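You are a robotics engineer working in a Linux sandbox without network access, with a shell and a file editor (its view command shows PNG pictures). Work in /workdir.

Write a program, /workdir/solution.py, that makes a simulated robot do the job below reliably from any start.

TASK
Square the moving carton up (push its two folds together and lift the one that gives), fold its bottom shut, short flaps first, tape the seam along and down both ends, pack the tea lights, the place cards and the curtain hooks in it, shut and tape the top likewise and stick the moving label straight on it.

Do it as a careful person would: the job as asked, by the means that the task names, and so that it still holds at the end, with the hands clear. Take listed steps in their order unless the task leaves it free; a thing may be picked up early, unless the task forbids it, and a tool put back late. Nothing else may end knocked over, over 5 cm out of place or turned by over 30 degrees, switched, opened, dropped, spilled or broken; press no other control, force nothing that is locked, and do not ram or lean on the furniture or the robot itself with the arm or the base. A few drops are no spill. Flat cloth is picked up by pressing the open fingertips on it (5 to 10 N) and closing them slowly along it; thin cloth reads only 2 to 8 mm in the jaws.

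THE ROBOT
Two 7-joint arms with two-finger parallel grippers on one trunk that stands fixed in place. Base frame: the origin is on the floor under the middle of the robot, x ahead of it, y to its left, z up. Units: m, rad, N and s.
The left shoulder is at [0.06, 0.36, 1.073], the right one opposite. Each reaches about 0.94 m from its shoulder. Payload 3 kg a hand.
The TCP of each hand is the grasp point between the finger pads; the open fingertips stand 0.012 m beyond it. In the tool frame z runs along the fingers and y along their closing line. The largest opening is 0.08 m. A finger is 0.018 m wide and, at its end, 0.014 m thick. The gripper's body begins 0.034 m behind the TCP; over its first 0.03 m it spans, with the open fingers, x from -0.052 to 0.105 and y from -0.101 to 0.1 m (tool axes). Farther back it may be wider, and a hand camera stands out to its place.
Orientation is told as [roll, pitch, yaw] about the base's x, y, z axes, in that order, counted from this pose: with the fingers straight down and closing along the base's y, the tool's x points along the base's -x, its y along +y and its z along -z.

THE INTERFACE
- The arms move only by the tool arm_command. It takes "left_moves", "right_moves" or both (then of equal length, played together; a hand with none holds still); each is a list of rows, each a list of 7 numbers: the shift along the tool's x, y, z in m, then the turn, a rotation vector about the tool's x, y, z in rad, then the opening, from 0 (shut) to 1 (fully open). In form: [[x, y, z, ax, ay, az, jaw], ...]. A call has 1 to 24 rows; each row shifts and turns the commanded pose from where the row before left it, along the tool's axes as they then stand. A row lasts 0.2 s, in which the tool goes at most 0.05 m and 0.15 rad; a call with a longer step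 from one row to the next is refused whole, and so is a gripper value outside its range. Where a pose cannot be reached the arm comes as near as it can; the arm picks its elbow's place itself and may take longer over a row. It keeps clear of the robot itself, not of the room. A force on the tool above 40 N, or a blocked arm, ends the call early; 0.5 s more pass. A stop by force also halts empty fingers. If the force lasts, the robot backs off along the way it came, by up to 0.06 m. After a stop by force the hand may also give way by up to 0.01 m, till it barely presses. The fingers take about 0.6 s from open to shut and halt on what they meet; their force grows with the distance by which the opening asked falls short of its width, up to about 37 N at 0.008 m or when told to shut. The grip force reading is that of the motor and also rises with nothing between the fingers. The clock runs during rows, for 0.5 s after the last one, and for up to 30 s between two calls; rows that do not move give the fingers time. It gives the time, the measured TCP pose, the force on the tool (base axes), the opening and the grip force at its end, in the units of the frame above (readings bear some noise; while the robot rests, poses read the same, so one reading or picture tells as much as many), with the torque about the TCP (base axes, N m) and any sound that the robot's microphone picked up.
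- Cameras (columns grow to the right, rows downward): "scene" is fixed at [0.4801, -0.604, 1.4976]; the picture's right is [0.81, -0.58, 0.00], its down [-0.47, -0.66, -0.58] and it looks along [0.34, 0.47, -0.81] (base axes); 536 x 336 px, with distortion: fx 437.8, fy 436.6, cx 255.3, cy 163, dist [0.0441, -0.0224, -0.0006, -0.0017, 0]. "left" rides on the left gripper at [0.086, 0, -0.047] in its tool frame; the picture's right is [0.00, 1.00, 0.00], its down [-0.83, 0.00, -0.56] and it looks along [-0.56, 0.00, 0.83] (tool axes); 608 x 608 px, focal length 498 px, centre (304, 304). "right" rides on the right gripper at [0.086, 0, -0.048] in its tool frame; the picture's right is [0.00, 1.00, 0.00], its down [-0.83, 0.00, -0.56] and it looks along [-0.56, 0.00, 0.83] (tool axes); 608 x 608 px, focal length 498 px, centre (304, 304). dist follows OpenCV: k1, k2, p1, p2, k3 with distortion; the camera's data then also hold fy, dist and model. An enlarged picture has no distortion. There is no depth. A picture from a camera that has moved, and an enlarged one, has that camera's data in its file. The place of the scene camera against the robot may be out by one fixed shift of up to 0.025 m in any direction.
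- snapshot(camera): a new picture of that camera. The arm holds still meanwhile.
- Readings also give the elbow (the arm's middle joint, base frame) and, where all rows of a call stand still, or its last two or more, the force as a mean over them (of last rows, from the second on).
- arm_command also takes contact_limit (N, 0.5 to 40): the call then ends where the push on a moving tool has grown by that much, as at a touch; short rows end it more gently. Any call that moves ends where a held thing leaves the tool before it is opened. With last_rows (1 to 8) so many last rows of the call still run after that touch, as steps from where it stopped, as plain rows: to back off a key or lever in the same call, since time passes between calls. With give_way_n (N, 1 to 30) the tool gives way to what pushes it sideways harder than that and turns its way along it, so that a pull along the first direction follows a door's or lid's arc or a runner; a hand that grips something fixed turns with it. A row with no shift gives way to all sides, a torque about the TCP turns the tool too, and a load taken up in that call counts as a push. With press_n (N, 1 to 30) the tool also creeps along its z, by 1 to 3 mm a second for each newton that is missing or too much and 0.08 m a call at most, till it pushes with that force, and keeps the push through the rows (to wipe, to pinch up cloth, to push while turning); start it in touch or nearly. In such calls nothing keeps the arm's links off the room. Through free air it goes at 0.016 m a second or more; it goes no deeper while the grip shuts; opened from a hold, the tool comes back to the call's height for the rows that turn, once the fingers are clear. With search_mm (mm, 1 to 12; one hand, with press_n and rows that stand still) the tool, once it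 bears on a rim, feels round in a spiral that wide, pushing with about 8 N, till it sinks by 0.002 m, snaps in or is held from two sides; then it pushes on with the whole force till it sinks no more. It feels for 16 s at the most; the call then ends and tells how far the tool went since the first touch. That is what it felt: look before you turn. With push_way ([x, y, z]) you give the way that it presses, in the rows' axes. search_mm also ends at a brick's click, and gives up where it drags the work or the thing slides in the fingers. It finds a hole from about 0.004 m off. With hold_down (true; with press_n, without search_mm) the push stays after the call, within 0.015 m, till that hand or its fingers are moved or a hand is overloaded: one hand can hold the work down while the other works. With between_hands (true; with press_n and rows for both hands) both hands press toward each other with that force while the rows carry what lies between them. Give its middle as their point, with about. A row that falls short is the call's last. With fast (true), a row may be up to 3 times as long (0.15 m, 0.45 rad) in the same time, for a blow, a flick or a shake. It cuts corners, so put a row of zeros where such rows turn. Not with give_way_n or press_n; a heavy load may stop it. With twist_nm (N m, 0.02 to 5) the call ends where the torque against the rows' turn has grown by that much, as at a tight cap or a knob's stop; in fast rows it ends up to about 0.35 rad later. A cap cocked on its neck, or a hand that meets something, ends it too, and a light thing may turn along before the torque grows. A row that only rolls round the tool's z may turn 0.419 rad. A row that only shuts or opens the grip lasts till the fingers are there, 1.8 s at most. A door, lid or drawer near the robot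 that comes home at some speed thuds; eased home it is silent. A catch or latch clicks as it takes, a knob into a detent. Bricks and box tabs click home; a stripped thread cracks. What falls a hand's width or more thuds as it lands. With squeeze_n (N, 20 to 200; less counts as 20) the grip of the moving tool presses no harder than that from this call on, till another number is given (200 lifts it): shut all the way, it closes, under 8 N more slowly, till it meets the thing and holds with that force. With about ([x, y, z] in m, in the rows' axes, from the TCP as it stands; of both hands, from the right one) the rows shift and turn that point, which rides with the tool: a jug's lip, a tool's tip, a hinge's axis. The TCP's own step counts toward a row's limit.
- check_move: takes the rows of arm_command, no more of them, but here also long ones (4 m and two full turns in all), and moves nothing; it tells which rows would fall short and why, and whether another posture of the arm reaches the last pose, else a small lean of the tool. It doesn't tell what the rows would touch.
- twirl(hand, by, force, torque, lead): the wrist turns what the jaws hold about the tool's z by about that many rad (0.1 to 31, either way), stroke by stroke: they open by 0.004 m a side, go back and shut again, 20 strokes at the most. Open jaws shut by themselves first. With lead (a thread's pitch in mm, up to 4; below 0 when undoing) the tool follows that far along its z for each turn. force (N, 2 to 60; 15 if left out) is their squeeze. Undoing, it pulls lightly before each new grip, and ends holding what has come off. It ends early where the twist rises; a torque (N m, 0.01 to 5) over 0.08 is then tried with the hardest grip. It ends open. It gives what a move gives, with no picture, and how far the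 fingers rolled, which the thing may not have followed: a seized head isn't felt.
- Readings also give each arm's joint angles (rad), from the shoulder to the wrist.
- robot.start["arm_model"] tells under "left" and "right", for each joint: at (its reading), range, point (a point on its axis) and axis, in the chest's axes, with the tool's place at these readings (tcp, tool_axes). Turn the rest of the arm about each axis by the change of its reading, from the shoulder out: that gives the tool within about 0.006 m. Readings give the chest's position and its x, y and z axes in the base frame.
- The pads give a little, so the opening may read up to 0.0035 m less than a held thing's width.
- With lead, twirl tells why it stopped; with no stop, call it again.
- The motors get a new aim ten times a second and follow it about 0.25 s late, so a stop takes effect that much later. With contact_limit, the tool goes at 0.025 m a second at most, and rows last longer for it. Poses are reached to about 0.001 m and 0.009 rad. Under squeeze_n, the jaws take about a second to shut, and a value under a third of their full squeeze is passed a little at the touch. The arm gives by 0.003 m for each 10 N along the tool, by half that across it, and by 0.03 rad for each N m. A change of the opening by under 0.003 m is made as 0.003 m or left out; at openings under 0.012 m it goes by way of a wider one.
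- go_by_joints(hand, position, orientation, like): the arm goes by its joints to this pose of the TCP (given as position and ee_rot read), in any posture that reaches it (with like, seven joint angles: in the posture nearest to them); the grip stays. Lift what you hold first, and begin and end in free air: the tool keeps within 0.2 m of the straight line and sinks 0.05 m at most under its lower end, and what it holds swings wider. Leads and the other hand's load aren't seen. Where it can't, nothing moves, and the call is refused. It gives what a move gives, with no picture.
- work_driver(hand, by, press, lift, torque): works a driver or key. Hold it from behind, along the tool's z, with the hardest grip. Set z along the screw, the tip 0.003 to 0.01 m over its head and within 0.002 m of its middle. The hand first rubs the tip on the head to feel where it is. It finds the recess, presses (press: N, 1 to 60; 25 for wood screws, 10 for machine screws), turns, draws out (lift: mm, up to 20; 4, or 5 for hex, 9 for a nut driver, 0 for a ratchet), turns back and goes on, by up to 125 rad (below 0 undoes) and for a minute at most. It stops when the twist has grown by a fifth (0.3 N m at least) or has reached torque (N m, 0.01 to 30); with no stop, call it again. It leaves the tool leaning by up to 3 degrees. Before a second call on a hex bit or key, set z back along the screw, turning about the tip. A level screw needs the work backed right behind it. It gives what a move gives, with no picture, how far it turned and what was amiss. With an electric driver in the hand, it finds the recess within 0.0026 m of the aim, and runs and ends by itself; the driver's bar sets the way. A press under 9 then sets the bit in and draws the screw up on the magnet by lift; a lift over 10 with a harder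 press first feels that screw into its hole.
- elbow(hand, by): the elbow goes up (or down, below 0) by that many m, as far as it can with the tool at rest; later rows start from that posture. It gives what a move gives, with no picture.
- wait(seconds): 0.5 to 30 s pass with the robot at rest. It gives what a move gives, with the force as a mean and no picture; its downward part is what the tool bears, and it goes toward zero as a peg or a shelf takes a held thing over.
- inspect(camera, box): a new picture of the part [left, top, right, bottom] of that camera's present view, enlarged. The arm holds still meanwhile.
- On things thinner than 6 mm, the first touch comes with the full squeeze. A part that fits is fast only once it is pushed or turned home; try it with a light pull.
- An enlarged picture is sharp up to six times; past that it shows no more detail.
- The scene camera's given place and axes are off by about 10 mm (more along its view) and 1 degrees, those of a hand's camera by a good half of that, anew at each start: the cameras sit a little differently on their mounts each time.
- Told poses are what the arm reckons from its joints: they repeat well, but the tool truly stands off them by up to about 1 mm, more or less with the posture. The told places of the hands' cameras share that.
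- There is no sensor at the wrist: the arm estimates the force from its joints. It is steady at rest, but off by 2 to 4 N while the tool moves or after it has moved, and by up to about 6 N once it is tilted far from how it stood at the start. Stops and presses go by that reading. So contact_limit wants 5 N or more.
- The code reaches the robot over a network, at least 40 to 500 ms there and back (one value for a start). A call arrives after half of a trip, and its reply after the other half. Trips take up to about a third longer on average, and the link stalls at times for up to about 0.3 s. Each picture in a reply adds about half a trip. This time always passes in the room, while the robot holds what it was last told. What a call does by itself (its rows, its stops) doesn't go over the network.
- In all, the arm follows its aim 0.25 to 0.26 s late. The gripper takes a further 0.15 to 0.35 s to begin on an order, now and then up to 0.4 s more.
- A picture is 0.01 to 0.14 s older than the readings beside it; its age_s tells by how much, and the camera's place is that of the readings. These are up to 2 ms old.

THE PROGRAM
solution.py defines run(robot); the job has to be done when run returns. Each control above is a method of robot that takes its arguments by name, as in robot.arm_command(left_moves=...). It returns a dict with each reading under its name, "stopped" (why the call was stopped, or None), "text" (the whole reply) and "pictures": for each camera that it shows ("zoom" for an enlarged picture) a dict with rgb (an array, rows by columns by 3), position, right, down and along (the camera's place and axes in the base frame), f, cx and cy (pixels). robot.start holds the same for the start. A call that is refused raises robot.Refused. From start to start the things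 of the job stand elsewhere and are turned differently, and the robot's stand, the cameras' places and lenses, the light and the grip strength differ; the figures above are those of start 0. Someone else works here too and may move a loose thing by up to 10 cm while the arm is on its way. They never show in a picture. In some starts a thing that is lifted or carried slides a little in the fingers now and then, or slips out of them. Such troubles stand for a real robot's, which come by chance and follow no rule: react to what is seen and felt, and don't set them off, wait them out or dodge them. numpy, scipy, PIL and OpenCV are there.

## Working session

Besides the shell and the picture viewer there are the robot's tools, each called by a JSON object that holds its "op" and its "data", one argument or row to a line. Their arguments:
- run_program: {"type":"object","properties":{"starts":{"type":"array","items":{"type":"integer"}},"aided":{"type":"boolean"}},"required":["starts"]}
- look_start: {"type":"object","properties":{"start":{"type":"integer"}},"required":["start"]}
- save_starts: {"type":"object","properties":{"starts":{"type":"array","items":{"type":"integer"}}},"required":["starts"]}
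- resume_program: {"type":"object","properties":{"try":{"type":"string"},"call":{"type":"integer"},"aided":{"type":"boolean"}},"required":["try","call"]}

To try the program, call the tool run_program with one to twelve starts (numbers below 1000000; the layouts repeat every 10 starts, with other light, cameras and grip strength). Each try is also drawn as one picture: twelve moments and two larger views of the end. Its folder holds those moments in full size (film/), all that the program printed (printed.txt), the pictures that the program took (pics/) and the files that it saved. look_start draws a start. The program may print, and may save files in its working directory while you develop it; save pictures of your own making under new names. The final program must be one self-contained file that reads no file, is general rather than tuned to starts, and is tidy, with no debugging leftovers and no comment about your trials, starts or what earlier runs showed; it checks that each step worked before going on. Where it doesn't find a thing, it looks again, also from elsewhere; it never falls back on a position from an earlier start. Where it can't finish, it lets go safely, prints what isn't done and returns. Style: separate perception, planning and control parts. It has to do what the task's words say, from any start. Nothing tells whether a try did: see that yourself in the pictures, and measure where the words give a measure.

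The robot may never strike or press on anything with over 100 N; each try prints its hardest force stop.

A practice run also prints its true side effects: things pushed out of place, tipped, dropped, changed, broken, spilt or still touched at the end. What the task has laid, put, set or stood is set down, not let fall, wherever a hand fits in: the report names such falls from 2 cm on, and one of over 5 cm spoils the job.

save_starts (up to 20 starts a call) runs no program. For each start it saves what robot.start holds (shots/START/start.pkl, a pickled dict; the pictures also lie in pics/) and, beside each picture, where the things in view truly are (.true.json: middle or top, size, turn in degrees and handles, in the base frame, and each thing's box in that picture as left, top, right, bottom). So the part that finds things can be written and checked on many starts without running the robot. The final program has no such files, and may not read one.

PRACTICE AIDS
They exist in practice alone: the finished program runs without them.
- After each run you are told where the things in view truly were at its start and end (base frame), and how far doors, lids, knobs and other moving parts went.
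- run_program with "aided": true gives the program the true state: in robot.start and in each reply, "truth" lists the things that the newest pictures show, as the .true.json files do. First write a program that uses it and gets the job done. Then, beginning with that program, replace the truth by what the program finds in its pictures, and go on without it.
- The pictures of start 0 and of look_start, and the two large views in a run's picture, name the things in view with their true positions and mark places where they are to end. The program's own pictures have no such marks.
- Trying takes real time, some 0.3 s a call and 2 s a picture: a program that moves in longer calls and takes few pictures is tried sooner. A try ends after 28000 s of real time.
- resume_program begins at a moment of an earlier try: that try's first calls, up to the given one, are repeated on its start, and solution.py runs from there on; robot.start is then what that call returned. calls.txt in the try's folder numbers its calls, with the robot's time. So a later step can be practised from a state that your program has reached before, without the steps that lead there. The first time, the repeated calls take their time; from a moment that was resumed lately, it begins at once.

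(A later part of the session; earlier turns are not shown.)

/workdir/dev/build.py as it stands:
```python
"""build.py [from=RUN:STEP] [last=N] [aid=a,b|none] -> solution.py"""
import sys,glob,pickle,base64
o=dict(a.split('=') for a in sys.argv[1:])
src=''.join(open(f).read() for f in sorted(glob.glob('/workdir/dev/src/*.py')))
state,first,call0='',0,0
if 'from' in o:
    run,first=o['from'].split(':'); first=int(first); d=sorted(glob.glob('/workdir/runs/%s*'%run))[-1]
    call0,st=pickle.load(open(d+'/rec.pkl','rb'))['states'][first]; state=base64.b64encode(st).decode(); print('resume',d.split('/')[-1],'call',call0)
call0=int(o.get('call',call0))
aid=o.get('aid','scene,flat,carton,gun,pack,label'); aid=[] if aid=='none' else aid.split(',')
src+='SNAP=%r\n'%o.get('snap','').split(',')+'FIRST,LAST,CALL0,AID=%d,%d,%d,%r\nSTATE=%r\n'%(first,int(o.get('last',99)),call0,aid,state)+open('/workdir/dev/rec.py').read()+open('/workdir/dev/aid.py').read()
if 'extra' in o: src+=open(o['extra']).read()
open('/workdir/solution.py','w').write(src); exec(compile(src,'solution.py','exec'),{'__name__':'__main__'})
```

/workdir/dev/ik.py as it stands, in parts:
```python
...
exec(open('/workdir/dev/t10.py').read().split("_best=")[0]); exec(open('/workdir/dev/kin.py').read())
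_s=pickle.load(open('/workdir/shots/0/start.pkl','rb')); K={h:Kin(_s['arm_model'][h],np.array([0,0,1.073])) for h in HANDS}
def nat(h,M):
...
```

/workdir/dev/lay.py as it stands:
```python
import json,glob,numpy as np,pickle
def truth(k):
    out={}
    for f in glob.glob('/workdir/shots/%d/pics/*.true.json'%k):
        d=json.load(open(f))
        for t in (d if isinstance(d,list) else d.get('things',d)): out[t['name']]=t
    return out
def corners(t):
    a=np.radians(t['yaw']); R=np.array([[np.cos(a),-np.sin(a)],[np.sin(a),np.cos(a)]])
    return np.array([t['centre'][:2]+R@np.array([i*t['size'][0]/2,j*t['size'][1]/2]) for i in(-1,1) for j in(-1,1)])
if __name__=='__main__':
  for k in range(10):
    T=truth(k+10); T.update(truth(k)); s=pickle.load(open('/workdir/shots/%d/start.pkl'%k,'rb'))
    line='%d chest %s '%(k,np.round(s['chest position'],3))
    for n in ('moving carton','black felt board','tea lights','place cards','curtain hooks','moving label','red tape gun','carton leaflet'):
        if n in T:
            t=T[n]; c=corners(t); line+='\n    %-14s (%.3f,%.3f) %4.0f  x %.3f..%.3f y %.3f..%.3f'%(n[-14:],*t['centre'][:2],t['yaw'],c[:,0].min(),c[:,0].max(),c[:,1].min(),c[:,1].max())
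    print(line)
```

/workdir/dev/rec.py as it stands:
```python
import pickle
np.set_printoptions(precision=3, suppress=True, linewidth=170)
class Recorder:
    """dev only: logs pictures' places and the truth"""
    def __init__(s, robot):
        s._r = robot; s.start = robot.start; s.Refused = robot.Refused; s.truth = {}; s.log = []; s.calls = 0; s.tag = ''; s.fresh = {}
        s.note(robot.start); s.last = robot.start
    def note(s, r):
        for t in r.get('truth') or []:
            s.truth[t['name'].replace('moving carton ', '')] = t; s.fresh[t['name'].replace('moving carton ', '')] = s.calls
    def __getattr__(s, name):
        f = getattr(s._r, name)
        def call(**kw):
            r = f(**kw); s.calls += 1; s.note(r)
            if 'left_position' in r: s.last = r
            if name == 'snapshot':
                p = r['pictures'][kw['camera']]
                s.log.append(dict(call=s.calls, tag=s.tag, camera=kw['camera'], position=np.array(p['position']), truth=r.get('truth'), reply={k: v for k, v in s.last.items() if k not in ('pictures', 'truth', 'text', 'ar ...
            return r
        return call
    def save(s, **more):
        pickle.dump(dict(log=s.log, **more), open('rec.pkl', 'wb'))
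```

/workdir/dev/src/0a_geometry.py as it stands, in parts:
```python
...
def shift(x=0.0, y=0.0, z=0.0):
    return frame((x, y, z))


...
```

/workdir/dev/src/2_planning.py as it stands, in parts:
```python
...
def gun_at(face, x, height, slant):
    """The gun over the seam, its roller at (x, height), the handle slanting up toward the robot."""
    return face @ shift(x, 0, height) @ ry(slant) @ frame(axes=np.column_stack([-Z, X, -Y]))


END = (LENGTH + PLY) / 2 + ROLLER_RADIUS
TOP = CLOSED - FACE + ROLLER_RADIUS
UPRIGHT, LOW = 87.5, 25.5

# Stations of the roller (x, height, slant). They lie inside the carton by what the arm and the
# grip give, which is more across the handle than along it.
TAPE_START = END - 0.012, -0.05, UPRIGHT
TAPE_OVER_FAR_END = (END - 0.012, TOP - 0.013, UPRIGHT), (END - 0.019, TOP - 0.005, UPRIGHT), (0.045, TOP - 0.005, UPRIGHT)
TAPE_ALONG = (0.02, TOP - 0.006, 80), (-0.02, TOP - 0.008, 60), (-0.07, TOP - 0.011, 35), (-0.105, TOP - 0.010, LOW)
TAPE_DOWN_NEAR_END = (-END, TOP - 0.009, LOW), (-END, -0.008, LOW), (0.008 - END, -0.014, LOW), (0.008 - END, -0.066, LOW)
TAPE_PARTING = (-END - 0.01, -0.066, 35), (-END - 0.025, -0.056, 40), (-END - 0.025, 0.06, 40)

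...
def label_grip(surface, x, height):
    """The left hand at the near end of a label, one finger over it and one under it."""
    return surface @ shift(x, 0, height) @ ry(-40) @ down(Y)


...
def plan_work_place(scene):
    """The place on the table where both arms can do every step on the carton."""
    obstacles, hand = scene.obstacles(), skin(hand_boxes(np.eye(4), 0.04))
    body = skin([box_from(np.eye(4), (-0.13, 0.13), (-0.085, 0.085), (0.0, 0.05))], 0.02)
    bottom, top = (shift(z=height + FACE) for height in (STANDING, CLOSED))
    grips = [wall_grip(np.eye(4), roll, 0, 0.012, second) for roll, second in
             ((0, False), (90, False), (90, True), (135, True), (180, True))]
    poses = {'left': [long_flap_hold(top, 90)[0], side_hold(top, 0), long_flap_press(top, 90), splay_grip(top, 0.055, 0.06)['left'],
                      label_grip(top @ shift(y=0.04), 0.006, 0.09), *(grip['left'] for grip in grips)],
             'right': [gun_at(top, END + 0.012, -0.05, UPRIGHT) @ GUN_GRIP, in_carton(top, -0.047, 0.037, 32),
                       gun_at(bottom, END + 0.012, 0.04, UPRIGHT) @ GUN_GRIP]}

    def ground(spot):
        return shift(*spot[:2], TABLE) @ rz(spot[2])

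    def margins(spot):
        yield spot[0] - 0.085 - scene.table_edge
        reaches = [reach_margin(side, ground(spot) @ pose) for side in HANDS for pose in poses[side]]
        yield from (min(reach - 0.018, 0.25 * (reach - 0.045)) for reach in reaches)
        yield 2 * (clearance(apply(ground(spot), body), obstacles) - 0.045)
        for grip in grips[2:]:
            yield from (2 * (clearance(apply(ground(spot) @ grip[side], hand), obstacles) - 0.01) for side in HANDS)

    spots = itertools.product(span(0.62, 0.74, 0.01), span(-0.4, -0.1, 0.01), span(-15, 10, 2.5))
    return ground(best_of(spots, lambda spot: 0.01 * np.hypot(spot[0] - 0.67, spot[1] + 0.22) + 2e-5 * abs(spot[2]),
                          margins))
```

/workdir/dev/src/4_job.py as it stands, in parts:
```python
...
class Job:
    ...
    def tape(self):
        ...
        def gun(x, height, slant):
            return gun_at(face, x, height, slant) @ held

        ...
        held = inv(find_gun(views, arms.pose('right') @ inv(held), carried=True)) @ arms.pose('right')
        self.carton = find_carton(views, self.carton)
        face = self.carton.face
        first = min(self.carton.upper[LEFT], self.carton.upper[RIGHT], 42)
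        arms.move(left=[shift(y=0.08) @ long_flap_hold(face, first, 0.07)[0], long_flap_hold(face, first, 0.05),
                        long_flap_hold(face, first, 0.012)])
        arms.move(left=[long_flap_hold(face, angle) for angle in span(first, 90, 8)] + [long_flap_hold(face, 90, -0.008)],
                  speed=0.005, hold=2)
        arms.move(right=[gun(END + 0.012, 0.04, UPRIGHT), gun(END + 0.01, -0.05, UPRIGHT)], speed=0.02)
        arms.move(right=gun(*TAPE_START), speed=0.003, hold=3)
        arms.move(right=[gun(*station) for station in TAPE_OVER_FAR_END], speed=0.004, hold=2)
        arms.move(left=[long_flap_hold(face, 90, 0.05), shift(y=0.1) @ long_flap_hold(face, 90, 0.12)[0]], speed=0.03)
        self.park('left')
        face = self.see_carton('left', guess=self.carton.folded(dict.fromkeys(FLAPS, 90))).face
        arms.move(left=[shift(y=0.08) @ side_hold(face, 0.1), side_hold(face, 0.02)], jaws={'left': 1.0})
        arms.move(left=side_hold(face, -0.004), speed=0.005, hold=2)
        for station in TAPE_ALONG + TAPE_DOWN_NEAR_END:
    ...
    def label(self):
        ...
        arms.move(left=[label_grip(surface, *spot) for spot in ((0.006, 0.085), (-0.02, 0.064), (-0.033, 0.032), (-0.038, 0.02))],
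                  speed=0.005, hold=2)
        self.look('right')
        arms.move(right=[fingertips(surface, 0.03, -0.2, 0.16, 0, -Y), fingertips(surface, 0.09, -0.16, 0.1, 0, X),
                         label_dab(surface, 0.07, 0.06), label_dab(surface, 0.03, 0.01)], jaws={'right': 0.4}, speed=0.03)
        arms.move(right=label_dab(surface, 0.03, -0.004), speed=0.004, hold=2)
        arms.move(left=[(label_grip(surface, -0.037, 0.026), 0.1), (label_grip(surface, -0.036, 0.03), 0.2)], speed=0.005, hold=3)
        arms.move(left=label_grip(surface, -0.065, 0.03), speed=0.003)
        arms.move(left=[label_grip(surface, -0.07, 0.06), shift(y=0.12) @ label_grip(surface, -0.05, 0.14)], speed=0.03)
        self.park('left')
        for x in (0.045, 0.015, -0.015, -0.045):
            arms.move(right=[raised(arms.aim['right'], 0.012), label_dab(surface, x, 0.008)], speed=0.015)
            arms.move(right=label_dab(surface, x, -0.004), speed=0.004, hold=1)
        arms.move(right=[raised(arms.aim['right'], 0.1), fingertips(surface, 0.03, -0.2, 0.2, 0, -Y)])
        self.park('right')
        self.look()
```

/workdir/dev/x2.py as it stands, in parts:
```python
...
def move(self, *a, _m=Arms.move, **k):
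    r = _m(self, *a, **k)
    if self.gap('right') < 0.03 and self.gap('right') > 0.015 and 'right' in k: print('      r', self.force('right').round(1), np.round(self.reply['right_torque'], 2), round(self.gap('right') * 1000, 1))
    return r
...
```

View /workdir/v/a.png

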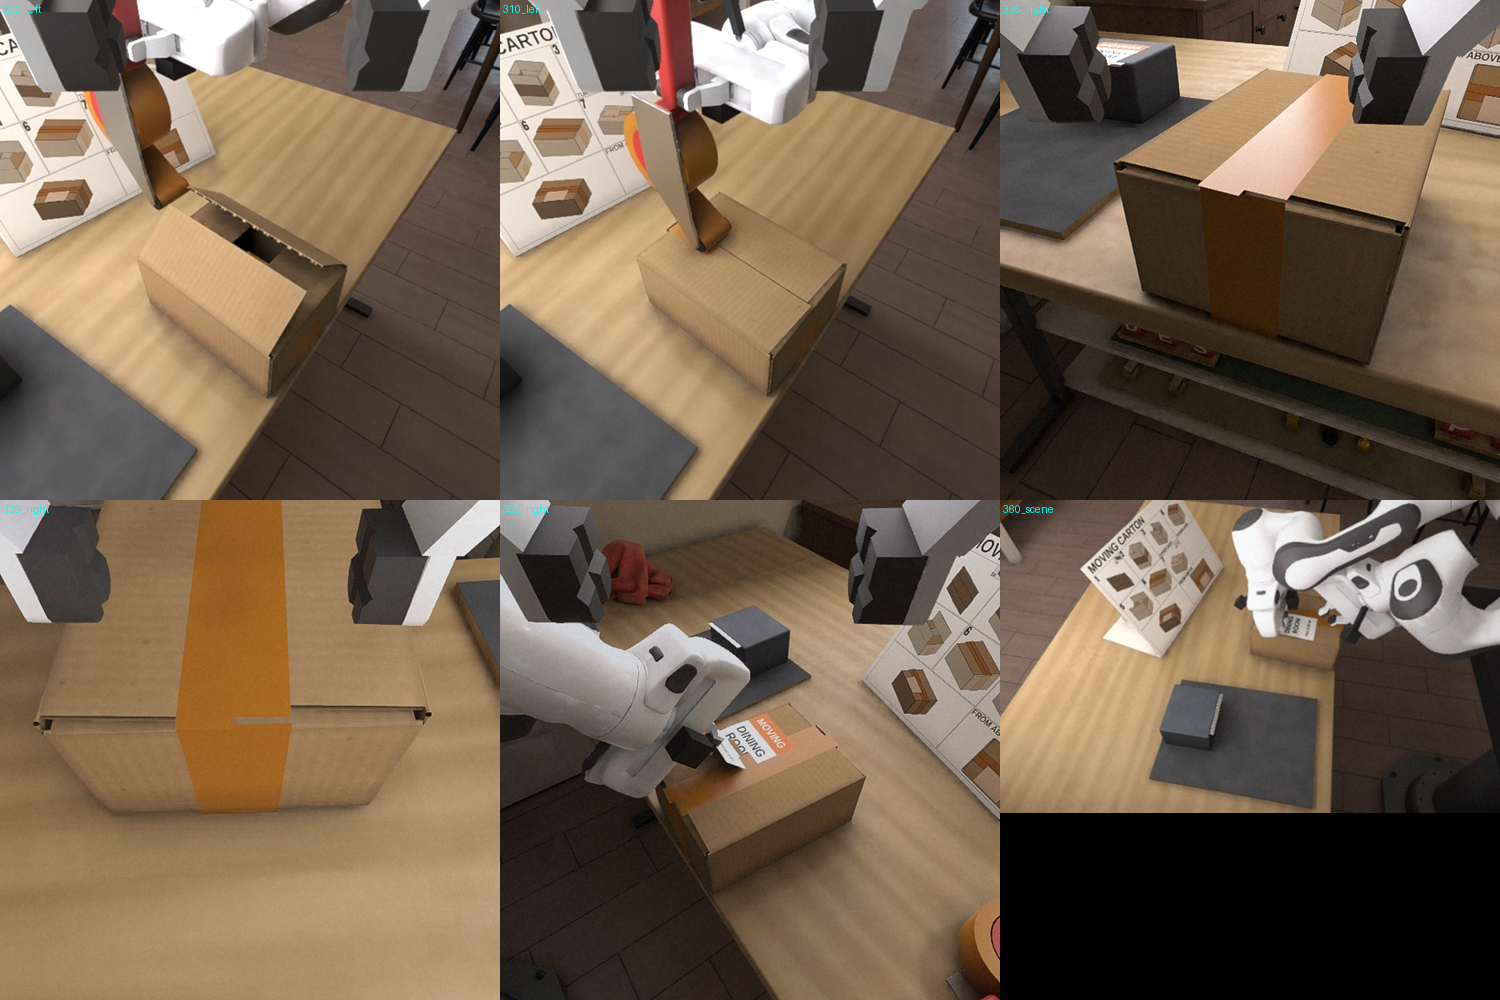

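```bash
cd /workdir; python3 - <<'E'
s=open('dev/src/4_job.py').read()
s=s.replace("arms.move(left=[label_grip(surface, -0.07, 0.06), shift(y=0.12) @ label_grip(surface, -0.05, 0.14)], speed=0.03)",
"arms.move(left=[shift(y=0.15) @ label_grip(surface, -0.065, 0.04), shift(y=0.22) @ label_grip(surface, -0.065, 0.14)], speed=0.03)")
s=s.replace("gun(END + 0.01, -0.05, UPRIGHT)","gun(END + 0.01, LEG, UPRIGHT)")
open('dev/src/4_job.py','w').write(s)
s=open('dev/src/2_planning.py').read()
s=s.replace("UPRIGHT, LOW = 87.5, 25.5\n","LEG = -0.043\nUPRIGHT, LOW = 87.5, 25.5\n").replace("END - 0.012, -0.05, UPRIGHT","END - 0.012, LEG, UPRIGHT").replace("(0.008 - END, -0.066, LOW)","(0.008 - END, LEG, LOW)")
s=s.replace("(-END - 0.01, -0.066, 35), (-END - 0.025, -0.056, 40), (-END - 0.025, 0.06, 40)","(-END - 0.01, LEG, 35), (-END - 0.025, LEG + 0.01, 40), (-END - 0.025, 0.08, 40)").replace("gun_at(top, END + 0.012, -0.05, UPRIGHT)","gun_at(top, END + 0.012, LEG, UPRIGHT)")
open('dev/src/2_planning.py','w').write(s)
import pickle
st=pickle.load(open('shots/0/start.pkl','rb')); print([j['range'] for j in st['arm_model']['left']['joints']] if 'joints' in st['arm_model']['left'] else st['arm_model']['left'])
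E
python3 dev/build.py
```

```text
{'at': [0.07871, 0.07924, 0.05027, 1.94116, -0.00454, 1.1212, 0.13055], 'range': [[-2.86234, 2.86234], [-1.72788, 1.72788], [-2.86234, 2.86234], [0.10472, 3.03687], [-2.86234, 2.86234], [-0.57596, 3.12414], [-3.64774, 2.07694]], 'point': [[0.06, 0.36, 0.0], [0.06, 0.36, 0.0], [0.0849, 0.358, 0.315], [0.1665, 0.3474, 0.3085], [0.545, 0.298, 0.2159], [0.545, 0.298, 0.2159], [0.6322, 0.2866, 0.109]], 'axis': [[0.0, 0.0, -1.0], [0.0787, 0.9969, 0.0], [-0.0788, 0.0062, -0.9969], [0.1285, 0.9917, -0.004], [-0.893, 0.1174, 0.4345], [0.1305, 0.9915, 0.0002], [-0.0002, -0.0002, 1.0]], 'slides': [False, False, False, False, False, False, False], 'tcp': [0.6322, 0.2866, 0.009], 'tool_axes': [[-1.0, 0.0002, -0.0002], [0.0002, 1.0, 0.0002], [0.0002, 0.0002, -1.0]]}
```

{"op": "run_program", "data": {
  "starts": [21,22,23,24],
  "aided": true
}}

```text
start 21: the program ran to its end; ended at 277 s after 89 calls; force stops 0; side effects: moving carton front bottom is still touched; picture: runs/067_start21/film.png
truly, at the start (base frame, m): moving carton middle [0.736, -0.14, 0.742], turned -93.0 degrees; tea lights middle [0.671, 0.053, 0.77], turned -6.0 degrees; moving carton inside top [0.691, -0.138, 0.823], turned -93.0 degrees; place cards middle [0.647, 0.172, 0.764], turned -92.0 degrees; curtain hooks middle [0.732, 0.171, 0.766], turned -83.0 degrees; moving label middle [0.864, 0.126, 0.824], turned -88.0 degrees; moving carton back bottom flap middle [0.636, -0.295, 0.751], turned to 0.0 degrees (shut 90.0, open 0.0); moving carton front bottom flap middle [0.645, -0.135, 0.742], turned to 0.0 degrees (shut 90.0, open 0.0); moving carton left bottom flap middle [0.65, -0.105, 0.748], turned to 0.0 degrees (shut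 90.0, open 0.0); moving carton right bottom flap middle [0.639, -0.325, 0.745], turned to -0.0 degrees (shut 90.0, open 0.0); black felt board middle [0.783, 0.133, 0.744], turned -88.0 degrees; moving carton back wall middle [0.727, -0.3, 0.751], turned to 178.0 degrees (shut 90.0, open 0.0); moving carton left wall middle [0.738, -0.11, 0.748], turned to 2.0 degrees (shut 90.0, open 0.0); label feeder middle [0.89, 0.127, 0.786], turned -88.0 degrees; moving carton right wall middle [0.726, -0.33, 0.745], turned to 2.0 degrees (shut 90.0, open 0.0); moving carton left top flap middle [0.825, -0.115, 0.748], turned to 0.0 degrees (shut 90.0, open 0.0)
truly, at the end (base frame, m): moving carton middle [0.702, -0.129, 0.871], turned 175.0 degrees; tea lights middle [0.672, 0.059, 0.77], turned -6.0 degrees; curtain hooks middle [0.732, 0.171, 0.766], turned -83.0 degrees; moving label middle [0.864, 0.126, 0.824], turned -88.0 degrees; moving carton front bottom flap middle [0.698, -0.169, 0.922], turned to 90.0 degrees (shut 90.0, open 0.0); moving carton back bottom flap middle [0.683, -0.26, 0.948], turned to 51.1 degrees (shut 90.0, open 0.0); moving carton right bottom flap middle [0.62, -0.205, 0.918], turned to 89.7 degrees (shut 90.0, open 0.0); moving carton left bottom flap middle [0.762, -0.215, 0.918], turned to 89.7 degrees (shut 90.0, open 0.0); moving carton back wall middle [0.68, -0.291, 0.871], turned to 92.4 degrees (shut 90.0, open 0.0); moving carton right wall middle [0.58, -0.199, 0.871], turned to 87.6 degrees (shut 90.0, open 0.0); moving carton left wall middle [0.803, -0.221, 0.871], turned to 87.6 degrees (shut 90.0, open 0.0); moving carton front top flap middle [0.702, -0.131, 0.78], turned to 2.7 degrees (shut 90.0, open 0.0); moving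 carton back top flap middle [0.68, -0.291, 0.78], turned to 0.9 degrees (shut 90.0, open 0.0); moving carton right top flap middle [0.58, -0.199, 0.784], turned to 0.0 degrees (shut 90.0, open 0.0); black felt board middle [0.783, 0.133, 0.744], turned -88.0 degrees; label feeder middle [0.89, 0.127, 0.786], turned -88.0 degrees
truly, parts that move: moving carton back bottom flap turns from 90 (shut) to 0 (open) degrees: 0 at the start, -3.8 to 86.8 on the way, 51.1 at the end; moving carton front bottom flap turns from 90 (shut) to 0 (open) degrees: 0 at the start, -1.4 to 90 on the way, 90 at the end; moving carton left bottom flap turns from 90 (shut) to 0 (open) degrees: 0 at the start, 0 to 97.5 on the way, 89.7 at the end; moving carton right bottom flap turns from 90 (shut) to 0 (open) degrees: -0 at the start, -0 to 97.4 on the way, 89.7 at the end; moving carton back wall turns from 90 (shut) to 0 (open) degrees: 178 at the start, 45 to 178 on the way, 92.4 at the end; moving carton left wall turns from 90 (shut) to 0 (open) degrees: 2 at the start, 2 to 135 on the way, 87.6 at the end; moving carton right wall turns from 90 (shut) to 0 (open) degrees: 2 at the start, 2 to 135 on the way, 87.6 at the end; moving carton left top flap turns from 90 (shut) to 0 (open) degrees: 0 at the start, 0 to 0 on the way, -0 at the end
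== 0 look round (call 0, 0 s)
  flat (0.732 -0.220 0.740|-3) 
== 1 square the carton up (call 16, 19 s)
  flat (0.732 -0.220 0.740|-3) guess (0.732 -0.220 0.740|-3)
   #22 square_up:925  l F[-1 28  4] e[ 4 13  0] r F[ -2 -26   1] e[  0 -16   1] 
   #26 square_up:929  l F[-3  6  0] e[-1  0  0] 
   #27 square_up:930  l F[-3  8  1] e[-1  1  0] r F[ 0 -6 -3] e[ 1 -1  1] 
   #28 square_up:932  l F[-5 15  1] e[0 5 0] r F[  2 -13  -3] e[ 1 -7  1] 
   #29 square_up:933  l F[-3 14  1] e[ 2  5 -1] r F[  0 -15   0] e[ 2 -6  0] 
   #30 square_up:934  l F[-3 14  1] e[ 2  5 -1] r F[  0 -15  -2] e[ 1 -6  1] 
  carton (0.668 -0.249 0.871|55) off [0 3] corner 100 [0, 0, 0, 0] tilt 90
== 2 turn the carton to the working place (call 37, 73 s)
  carton (0.680 -0.162 0.871|-5) off [10 -1] corner 95 [0, 0, 0, 0] tilt 90
  carton (0.675 -0.161 0.871|-5) off [5 0] corner 91 [0, 0, 0, 0] tilt 90
== 3 fold the bottom shut (call 54, 105 s)
  carton (0.685 -0.169 0.871|-4) off [10 -8] corner 88 [0, 57, 0, -1] tilt 90
  carton (0.679 -0.178 0.871|-4) off [-6 -9] corner 91 [57, 57, 0, -1] tilt 90
  carton (0.691 -0.190 0.871|-6) off [ 13 -11] corner 88 [93, 92, -1, -3] tilt 90
   #73 tuck_short_flaps:978  l F[-1  5  9] e[0 1 4] 
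  carton (0.692 -0.208 0.871|-5) off [  3 -18] corner 88 [83, 88, 38, -1] tilt 90
   #82 fold_long_flaps:992  l F[-1 -1  6] e[-2  1  3] 
   #87 fold_long_flaps:997  l F[-2  0  5] e[-3  1  2] 
FAILED Trouble('the left hand fell short by 0.151 m and 37 degrees') [('fold_flaps', 1006), ('fold_long_flaps', 998), ('move', 1276)] [ 0.7  1.3 -0.   0.4  0.3  1.3 -1. ] [ 1.9 -0.7 -2.   1.8  0.8  1.3  1.1]

start 22: the program ran to its end; ended at 50 s after 35 calls; force stops 0; side effects: none; picture: runs/067_start22/film.png
truly, at the start (base frame, m): moving carton middle [0.755, -0.23, 0.742], turned -90.0 degrees; tea lights middle [0.65, -0.03, 0.77], turned -8.0 degrees; moving carton inside top [0.71, -0.23, 0.823], turned -90.0 degrees; place cards middle [0.63, 0.09, 0.764], turned -94.0 degrees; curtain hooks middle [0.715, 0.085, 0.766], turned -85.0 degrees; moving label middle [0.845, 0.035, 0.824], turned -90.0 degrees; moving carton back bottom flap middle [0.664, -0.39, 0.751], turned to 0.0 degrees (shut 90.0, open 0.0); moving carton right bottom flap middle [0.667, -0.42, 0.745], turned to -0.0 degrees (shut 90.0, open 0.0); moving carton front bottom flap middle [0.664, -0.23, 0.742], turned to 0.0 degrees (shut 90.0, open 0.0); moving carton left bottom flap middle [0.667, -0.2, 0.748], turned to 0.0 degrees (shut 90.0, open 0.0); black felt board middle [0.765, 0.045, 0.744], turned -90.0 degrees; moving carton back wall middle [0.755, -0.39, 0.751], turned to 178.0 degrees (shut 90.0, open 0.0); moving carton left wall middle [0.755, -0.2, 0.748], turned to 2.0 degrees (shut 90.0, open 0.0); label feeder middle [0.871, 0.035, 0.786], turned -90.0 degrees
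truly, at the end (base frame, m): moving carton middle [0.664, -0.243, 0.742], turned -72.0 degrees; tea lights middle [0.65, -0.03, 0.77], turned -8.0 degrees; moving carton inside top [0.622, -0.257, 0.823], turned -72.0 degrees; curtain hooks middle [0.715, 0.085, 0.766], turned -85.0 degrees; moving label middle [0.845, 0.035, 0.824], turned -90.0 degrees; moving carton left wall middle [0.655, -0.214, 0.748], turned to 2.0 degrees (shut 90.0, open 0.0); red tape gun middle [0.774, -0.63, 0.769], turned 0.0 degrees; moving carton back wall middle [0.714, -0.395, 0.751], turned to 178.0 degrees (shut 90.0, open 0.0); moving carton left bottom flap middle [0.572, -0.242, 0.748], turned to 0.0 degrees (shut 90.0, open 0.0); moving carton left top flap middle [0.738, -0.187, 0.748], turned to 0.0 degrees (shut 90.0, open 0.0); moving carton back bottom flap middle [0.627, -0.423, 0.751], turned to 0.0 degrees (shut 90.0, open 0.0); moving carton back top flap middle [0.8, -0.367, 0.751], turned to 0.0 degrees (shut 90.0, open 0.0); moving carton front bottom flap middle [0.577, -0.271, 0.742], turned to 0.0 degrees (shut 90.0, open 0.0); moving carton front top flap middle [0.751, -0.215, 0.742], turned to 0.1 degrees (shut 90.0, open 0.0); black felt board middle [0.765, 0.045, 0.744], turned -90.0 degrees; label feeder middle [0.871, 0.035, 0.786], turned -90.0 degrees
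truly, parts that move: moving carton back bottom flap turns from 90 (shut) to 0 (open) degrees: 0 at the start, 0 to 0 on the way, 0 at the end; moving carton right bottom flap turns from 90 (shut) to 0 (open) degrees: -0 at the start, -0 to -0 on the way, -0 at the end; moving carton front bottom flap turns from 90 (shut) to 0 (open) degrees: 0 at the start, 0 to 0 on the way, 0 at the end; moving carton left bottom flap turns from 90 (shut) to 0 (open) degrees: 0 at the start, 0 to 0 on the way, 0 at the end; moving carton back wall turns from 90 (shut) to 0 (open) degrees: 178 at the start, 178 to 178 on the way, 178 at the end; moving carton left wall turns from 90 (shut) to 0 (open) degrees: 2 at the start, 2 to 2 on the way, 2 at the end; moving carton back top flap turns from 90 (shut) to 0 (open) degrees: 0 at the start, 0 to 0 on the way, 0 at the end; moving carton left top flap turns from 90 (shut) to 0 (open) degrees: 0 at the start, 0 to 0 on the way, 0 at the end
== 0 look round (call 0, 0 s)
  flat (0.755 -0.310 0.740|0) 
== 1 square the carton up (call 16, 17 s)
  flat (0.755 -0.310 0.740|0) guess (0.755 -0.310 0.740|0)
   #21 drag_flat:905  r F[-2  1  8] e[0 0 0] 
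   #22 drag_flat:907  r F[4 1 8] e[0 0 0] 
   #23 drag_flat:908  r F[1 1 0] e[-2 -1 -4] 
   #24 see_flat:898  r F[ 1  0 -1] e[-1 -2 -4] 
  flat (0.691 -0.320 0.740|16) guess (0.685 -0.320 0.740|20)
   #27 drag_flat:904  r F[-1  1  0] e[-2 -1 -5] 
   #28 drag_flat:905  r F[-2  0  8] e[0 0 0] 
   #29 drag_flat:907  r F[3 2 6] e[0 0 0] 
   #30 drag_flat:908  r F[0 1 0] e[-2 -1 -4] 
   #31 see_flat:898  r F[ 1  0 -1] e[ 0 -3 -4] 
  flat (0.689 -0.319 0.740|18) guess (0.685 -0.320 0.740|20)
FAILED Trouble('the right hand fell short by 0.006 m and 0 degrees') [('square_up', 922), ('together', 803), ('move', 1276)] [ 0.5  1.   0.3  1.4 -0.2  0.6 -0.5] [-0.2  1.  -0.1  1.3  0.3  1.   0.8]

start 23: the program ran to its end; ended at 29 s after 25 calls; force stops 0; side effects: none; picture: runs/067_start23/film.png
truly, at the start (base frame, m): moving carton middle [0.714, -0.177, 0.742], turned -83.0 degrees; tea lights middle [0.664, 0.078, 0.77], turned -12.0 degrees; moving carton inside top [0.67, -0.183, 0.823], turned -83.0 degrees; place cards middle [0.652, 0.199, 0.764], turned -98.0 degrees; curtain hooks middle [0.736, 0.189, 0.766], turned -89.0 degrees; moving label middle [0.863, 0.13, 0.824], turned -94.0 degrees; moving carton left bottom flap middle [0.624, -0.158, 0.748], turned to 0.0 degrees (shut 90.0, open 0.0); moving carton front bottom flap middle [0.624, -0.188, 0.742], turned to 0.0 degrees (shut 90.0, open 0.0); moving carton back bottom flap middle [0.642, -0.347, 0.751], turned to 0.0 degrees (shut 90.0, open 0.0); moving carton left wall middle [0.711, -0.147, 0.748], turned to 2.0 degrees (shut 90.0, open 0.0); moving carton back wall middle [0.733, -0.336, 0.751], turned to 178.0 degrees (shut 90.0, open 0.0); moving carton right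 bottom flap middle [0.65, -0.376, 0.745], turned to -0.0 degrees (shut 90.0, open 0.0); moving carton right wall middle [0.737, -0.366, 0.745], turned to 2.0 degrees (shut 90.0, open 0.0); black felt board middle [0.784, 0.145, 0.744], turned -94.0 degrees; moving carton left top flap middle [0.798, -0.137, 0.748], turned to 0.0 degrees (shut 90.0, open 0.0); moving carton front top flap middle [0.805, -0.166, 0.742], turned to 0.0 degrees (shut 90.0, open 0.0)
truly, at the end (base frame, m): moving carton middle [0.722, -0.171, 0.742], turned -87.0 degrees; tea lights middle [0.664, 0.078, 0.77], turned -12.0 degrees; moving carton inside top [0.677, -0.173, 0.823], turned -87.0 degrees; place cards middle [0.652, 0.199, 0.764], turned -98.0 degrees; curtain hooks middle [0.736, 0.189, 0.766], turned -89.0 degrees; moving label middle [0.863, 0.13, 0.824], turned -94.0 degrees; moving carton back bottom flap middle [0.637, -0.335, 0.751], turned to 0.0 degrees (shut 90.0, open 0.0); moving carton right bottom flap middle [0.643, -0.365, 0.745], turned to -0.0 degrees (shut 90.0, open 0.0); moving carton left bottom flap middle [0.633, -0.145, 0.748], turned to 0.0 degrees (shut 90.0, open 0.0); moving carton front bottom flap middle [0.63, -0.175, 0.742], turned to 0.0 degrees (shut 90.0, open 0.0); moving carton left wall middle [0.72, -0.141, 0.748], turned to 2.0 degrees (shut 90.0, open 0.0); moving carton back wall middle [0.729, -0.331, 0.751], turned to 178.0 degrees (shut 90.0, open 0.0); moving carton right wall middle [0.73, -0.361, 0.745], turned to 2.0 degrees (shut 90.0, open 0.0); red tape gun middle [0.731, -0.558, 0.769], turned -6.0 degrees; moving carton left top flap middle [0.808, -0.137, 0.748], turned to 0.0 degrees (shut 90.0, open 0.0); moving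 carton right top flap middle [0.817, -0.357, 0.745], turned to -0.0 degrees (shut 90.0, open 0.0)
truly, parts that move: moving carton left bottom flap turns from 90 (shut) to 0 (open) degrees: 0 at the start, 0 to 0 on the way, 0 at the end; moving carton front bottom flap turns from 90 (shut) to 0 (open) degrees: 0 at the start, 0 to 0 on the way, 0 at the end; moving carton back bottom flap turns from 90 (shut) to 0 (open) degrees: 0 at the start, 0 to 0 on the way, 0 at the end; moving carton left wall turns from 90 (shut) to 0 (open) degrees: 2 at the start, 2 to 2 on the way, 2 at the end; moving carton back wall turns from 90 (shut) to 0 (open) degrees: 178 at the start, 178 to 178 on the way, 178 at the end; moving carton right bottom flap turns from 90 (shut) to 0 (open) degrees: -0 at the start, -0 to -0 on the way, -0 at the end; moving carton right wall turns from 90 (shut) to 0 (open) degrees: 2 at the start, 2 to 2 on the way, 2 at the end; moving carton left top flap turns from 90 (shut) to 0 (open) degrees: 0 at the start, 0 to 0 on the way, 0 at the end
== 0 look round (call 0, 0 s)
  flat (0.724 -0.256 0.740|7) 
== 1 square the carton up (call 16, 16 s)
  flat (0.724 -0.256 0.740|7) guess (0.724 -0.256 0.740|7)
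   #21 drag_flat:905  r F[-2  0  8] e[0 0 0] 
   #22 drag_flat:907  r F[ 1 -2  9] e[0 0 0] 
   #23 drag_flat:908  r F[ 0  0 -1] e[-2  1 -5] 
FAILED Trouble('the right hand fell short by 0.006 m and 0 degrees') [('square_up', 920), ('see_flat', 898), ('together', 803)] [ 0.4  0.3  0.4  1.6 -0.1  1.2 -0.1] [ 0.  -0.1 -0.1  2.1  0.   1.1 -1. ]

start 24: the program ran to its end; ended at 28 s after 18 calls; force stops 0; side effects: none; picture: runs/067_start24/film.png
truly, at the start (base frame, m): moving carton middle [0.797, -0.275, 0.742], turned -94.0 degrees; tea lights middle [0.705, -0.086, 0.77], turned -3.0 degrees; moving carton inside top [0.752, -0.272, 0.823], turned -94.0 degrees; place cards middle [0.674, 0.031, 0.764], turned -89.0 degrees; curtain hooks middle [0.759, 0.034, 0.766], turned -80.0 degrees; moving label middle [0.893, -0.003, 0.824], turned -85.0 degrees; moving carton left bottom flap middle [0.711, -0.239, 0.748], turned to 0.0 degrees (shut 90.0, open 0.0); moving carton front bottom flap middle [0.705, -0.269, 0.742], turned to 0.0 degrees (shut 90.0, open 0.0); black felt board middle [0.812, -0.001, 0.744], turned -85.0 degrees; moving carton back bottom flap middle [0.695, -0.428, 0.751], turned to 0.0 degrees (shut 90.0, open 0.0); moving carton right bottom flap middle [0.697, -0.459, 0.745], turned to -0.0 degrees (shut 90.0, open 0.0)
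truly, at the end (base frame, m): moving carton middle [0.797, -0.275, 0.742], turned -94.0 degrees; tea lights middle [0.705, -0.086, 0.77], turned -3.0 degrees; moving carton inside top [0.752, -0.272, 0.823], turned -94.0 degrees; place cards middle [0.674, 0.031, 0.764], turned -89.0 degrees; curtain hooks middle [0.759, 0.034, 0.766], turned -80.0 degrees; moving label middle [0.893, -0.003, 0.824], turned -85.0 degrees; moving carton left bottom flap middle [0.711, -0.239, 0.748], turned to 0.0 degrees (shut 90.0, open 0.0); moving carton right bottom flap middle [0.697, -0.459, 0.745], turned to -0.0 degrees (shut 90.0, open 0.0); moving carton back bottom flap middle [0.695, -0.428, 0.751], turned to 0.0 degrees (shut 90.0, open 0.0); moving carton front bottom flap middle [0.705, -0.269, 0.742], turned to 0.0 degrees (shut 90.0, open 0.0); moving carton right wall middle [0.784, -0.465, 0.745], turned to 2.0 degrees (shut 90.0, open 0.0); moving carton back wall middle [0.786, -0.435, 0.751], turned to 178.0 degrees (shut 90.0, open 0.0); red tape gun middle [0.801, -0.642, 0.769], turned 7.0 degrees; moving carton left wall middle [0.799, -0.245, 0.748], turned to 2.0 degrees (shut 90.0, open 0.0); moving carton right top flap middle [0.871, -0.47, 0.745], turned to -0.0 degrees (shut 90.0, open 0.0); black felt board middle [0.812, -0.001, 0.744], turned -85.0 degrees
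truly, parts that move: moving carton left bottom flap turns from 90 (shut) to 0 (open) degrees: 0 at the start, 0 to 0 on the way, 0 at the end; moving carton front bottom flap turns from 90 (shut) to 0 (open) degrees: 0 at the start, 0 to 0 on the way, 0 at the end; moving carton back bottom flap turns from 90 (shut) to 0 (open) degrees: 0 at the start, 0 to 0 on the way, 0 at the end; moving carton right bottom flap turns from 90 (shut) to 0 (open) degrees: -0 at the start, -0 to -0 on the way, -0 at the end; moving carton left wall turns from 90 (shut) to 0 (open) degrees: 2 at the start, 2 to 2 on the way, 2 at the end; moving carton back wall turns from 90 (shut) to 0 (open) degrees: 178 at the start, 178 to 178 on the way, 178 at the end; moving carton right wall turns from 90 (shut) to 0 (open) degrees: 2 at the start, 2 to 2 on the way, 2 at the end; moving carton right top flap turns from 90 (shut) to 0 (open) degrees: -0 at the start, -0 to -0 on the way, -0 at the end
== 0 look round (call 0, 0 s)
  flat (0.791 -0.355 0.740|-4) 
== 1 square the carton up (call 16, 23 s)
FAILED Trouble('the left hand fell short by 0.014 m and 1 degrees') [('square_up', 913), ('see_flat', 898), ('together', 803)] [ 0.7  1.1  0.2  0.3 -0.2  1.7 -0.1] [-0.1  0.1 -0.2  1.8  0.1  1.2 -1.2]
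```

```bash
cd /workdir; python3 - <<'E'
import pickle
r=pickle.load(open('runs/067_start21/rec.pkl','rb'))
for e in r['log'][8:]:
    T={t['name']:t for t in e['truth']}
    if 'tea lights' in T: print(e['call'],e['tag'][:14],T['tea lights']['centre'],end=' | ')
E
echo; cat dev/t9.py; cat dev/t10.py; cat dev/t11.py
```

```text
14 look round [0.671, 0.053, 0.77] | 15 look round [0.671, 0.053, 0.77] | 18 square the car [0.671, 0.053, 0.77] | 19 square the car [0.671, 0.053, 0.77] | 35 square the car [0.672, 0.059, 0.77] | 36 square the car [0.672, 0.059, 0.77] | 44 turn the carto [0.672, 0.059, 0.77] | 45 turn the carto [0.672, 0.059, 0.77] | 52 turn the carto [0.672, 0.059, 0.77] | 53 turn the carto [0.672, 0.059, 0.77] | 60 fold the botto [0.672, 0.059, 0.77] | 61 fold the botto [0.672, 0.059, 0.77] | 67 fold the botto [0.672, 0.059, 0.77] | 68 fold the botto [0.672, 0.059, 0.77] | 71 fold the botto [0.672, 0.059, 0.77] | 79 fold the botto [0.672, 0.059, 0.77] | 80 fold the botto [0.672, 0.059, 0.77] | 
exec(open('dev/off.py').read())
for n in ('049_start4','049_start6','049_start9'):
    R=Run(n); V=[R.view(i) for i in range(8)]; t=time.time(); m,c=calibrate(V)
    print(n,c,'%.1fs'%(time.time()-t),[(place(m[h])*1000,np.degrees(turn_between(np.eye(4),m[h]))) for h in HANDS])
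    for drop in (0,1,2,3):
        m2,c=calibrate([v for i,v in enumerate(V) if i//2!=drop]); print('   ',c,[np.round((apply(m2[h],(0,0,0.3))-apply(m[h],(0,0,0.3)))*1000,1) for h in HANDS])
ims=[]
for v in V:
    v.remount(m[v.hand]); pts=[boxline(tbox(t)) for k,t in v.truth.items() if k in('tea lights','place cards','curtain hooks','moving label','black felt board','red tape gun')]
    ims.append(up(dots(v,np.vstack(pts)) if pts else v.rgb))
sheet(ims,4,480)
exec(open('dev/off.py').read()); sys.path.insert(0,'dev')
from lay import truth
EDGE=[0.565,0.555,0.55,0.56,0.615,0.565,0.57,0.58,0.545,0.575]
GUN={0:(0.654,-0.504,-11),1:(0.67,-0.53,-12),2:(0.66,-0.60,-5),3:(0.66,-0.56,0),4:(0.71,-0.67,6),5:(0.66,-0.44,-15),6:(0.682,-0.529,10),7:(0.669,-0.662,22),8:(0.67,-0.585,-6),9:(0.683,-0.514,13)}
def scene(k):
    T=truth(k+10); T.update(truth(k)); P=lambda t,d=0: frame(t['centre'])@rz(t['yaw']+d)
    g=GUN[k]; S=Scene(EDGE[k],Box(shift(z=0.0005)@P(T['black felt board'],90),BOARD_SIZE),P(T['moving label'],90),shift(g[0],g[1],GUN_HEIGHT)@rz(g[2]-90)@shift(0.039,0.238),{n:Box(P(T[n]),PACK_SIZES[n]) for n in PACK_SIZES})
    F=P(T['moving carton'],90)@shift(0,-0.08); F[2,3]=TABLE
    return S,F
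_best=best_of
def best_of(c,cost,margins):
    b=_best(c,cost,margins); m=np.array(list(margins(b))); print('     ',np.array(b),'short:',[(i,round(x*1000)) for i,x in enumerate(m) if x<0]); return b
if __name__=='__main__':
  for k in range(10):
    S,F=scene(k); t=time.time(); print(k)
    plan_flat_place(F,S); W=plan_work_place(S); plan_standing_spot(W,S); print('      %.1fs'%(time.time()-t))
exec(open('dev/t10.py').read().split("if __name__")[0])
def best_of(c,cost,margins):
    b=_best(c,cost,margins); print('   now',np.round(np.array(list(margins((0,0,0))))*1000).astype(int),' best',np.array(b),np.round(np.array(list(margins(b)))*1000).astype(int)); return b
print('edge reachL reachR sheet L0 R0 L1 R1')
for lean in (9,):
  def flat_grip(flat, width, lift=0.0, height=0.0):
    left, right = 0.0036 + height, 0.0092 + height + lift
    rise = np.degrees(np.arctan2(right - left, width))
    return fold_grip(flat @ shift(z=(left + right) / 2), np.hypot(width, right - left), rise, lean, 12)
  print(lean)
  for k in range(10): S,F=scene(k); plan_flat_place(F,S)
```

```bash
cd /workdir; python3 dev/t9.py; python3 dev/show.py 304 5 067_start24 left right
```

```text
049_start4 782 1.4s [(array([-5.851,  3.174, 17.532]), array([-0.005, -0.275, -0.104])), (array([ 3.204, -0.037,  1.454]), array([-0.186,  0.541, -0.691]))]
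    392 [array([-0.1,  0.2,  0.1]), array([ 0.7, -0.8, -0.7])]
    506 [array([-0.2,  0.9, -1.5]), array([ 0.4,  0.9, -1.2])]
    417 [array([-0.6, -2.8,  0.1]), array([ 0.2, -1.5,  1.9])]
    337 [array([ 1.9, -0.9,  0.6]), array([ 0.3,  1.6, -1.6])]
049_start6 1068 1.4s [(array([-2.955,  1.512, -6.625]), array([ 0.549, -0.28 ,  0.147])), (array([-2.264, -0.985,  3.339]), array([ 0.142, -0.168, -0.25 ]))]
    605 [array([0.2, 0. , 0.4]), array([ 0.8, -0.1, -0.2])]
    534 [array([ 0.2, -2.8,  6.2]), array([-1.8,  1.7, -1.1])]
    538 [array([-1.3, -5.9, -0.9]), array([ 0.2,  2. , -4. ])]
    563 [array([-0. ,  0. , -0.6]), array([ 0.3, -0.1, -0.3])]
049_start9 920 1.7s [(array([-1.228,  3.377, 10.943]), array([0.085, 0.354, 0.592])), (array([-1.14 ,  3.287, -4.627]), array([ 0.474, -0.25 ,  0.127]))]
    524 [array([ 0.2,  1. , -2.9]), array([-1.1, -3.3,  1.2])]
    458 [array([-0.6,  1.3, -3.1]), array([ 0.6,  2.6, -4.1])]
    449 [array([-1.3, -5.1,  2.3]), array([ 0.3, -0.6,  2. ])]
    506 [array([ 0.6,  0.5, -2.6]), array([ 0. , -1.1,  0.3])]
/workdir/runs/067_start24 (1520, 608)
```

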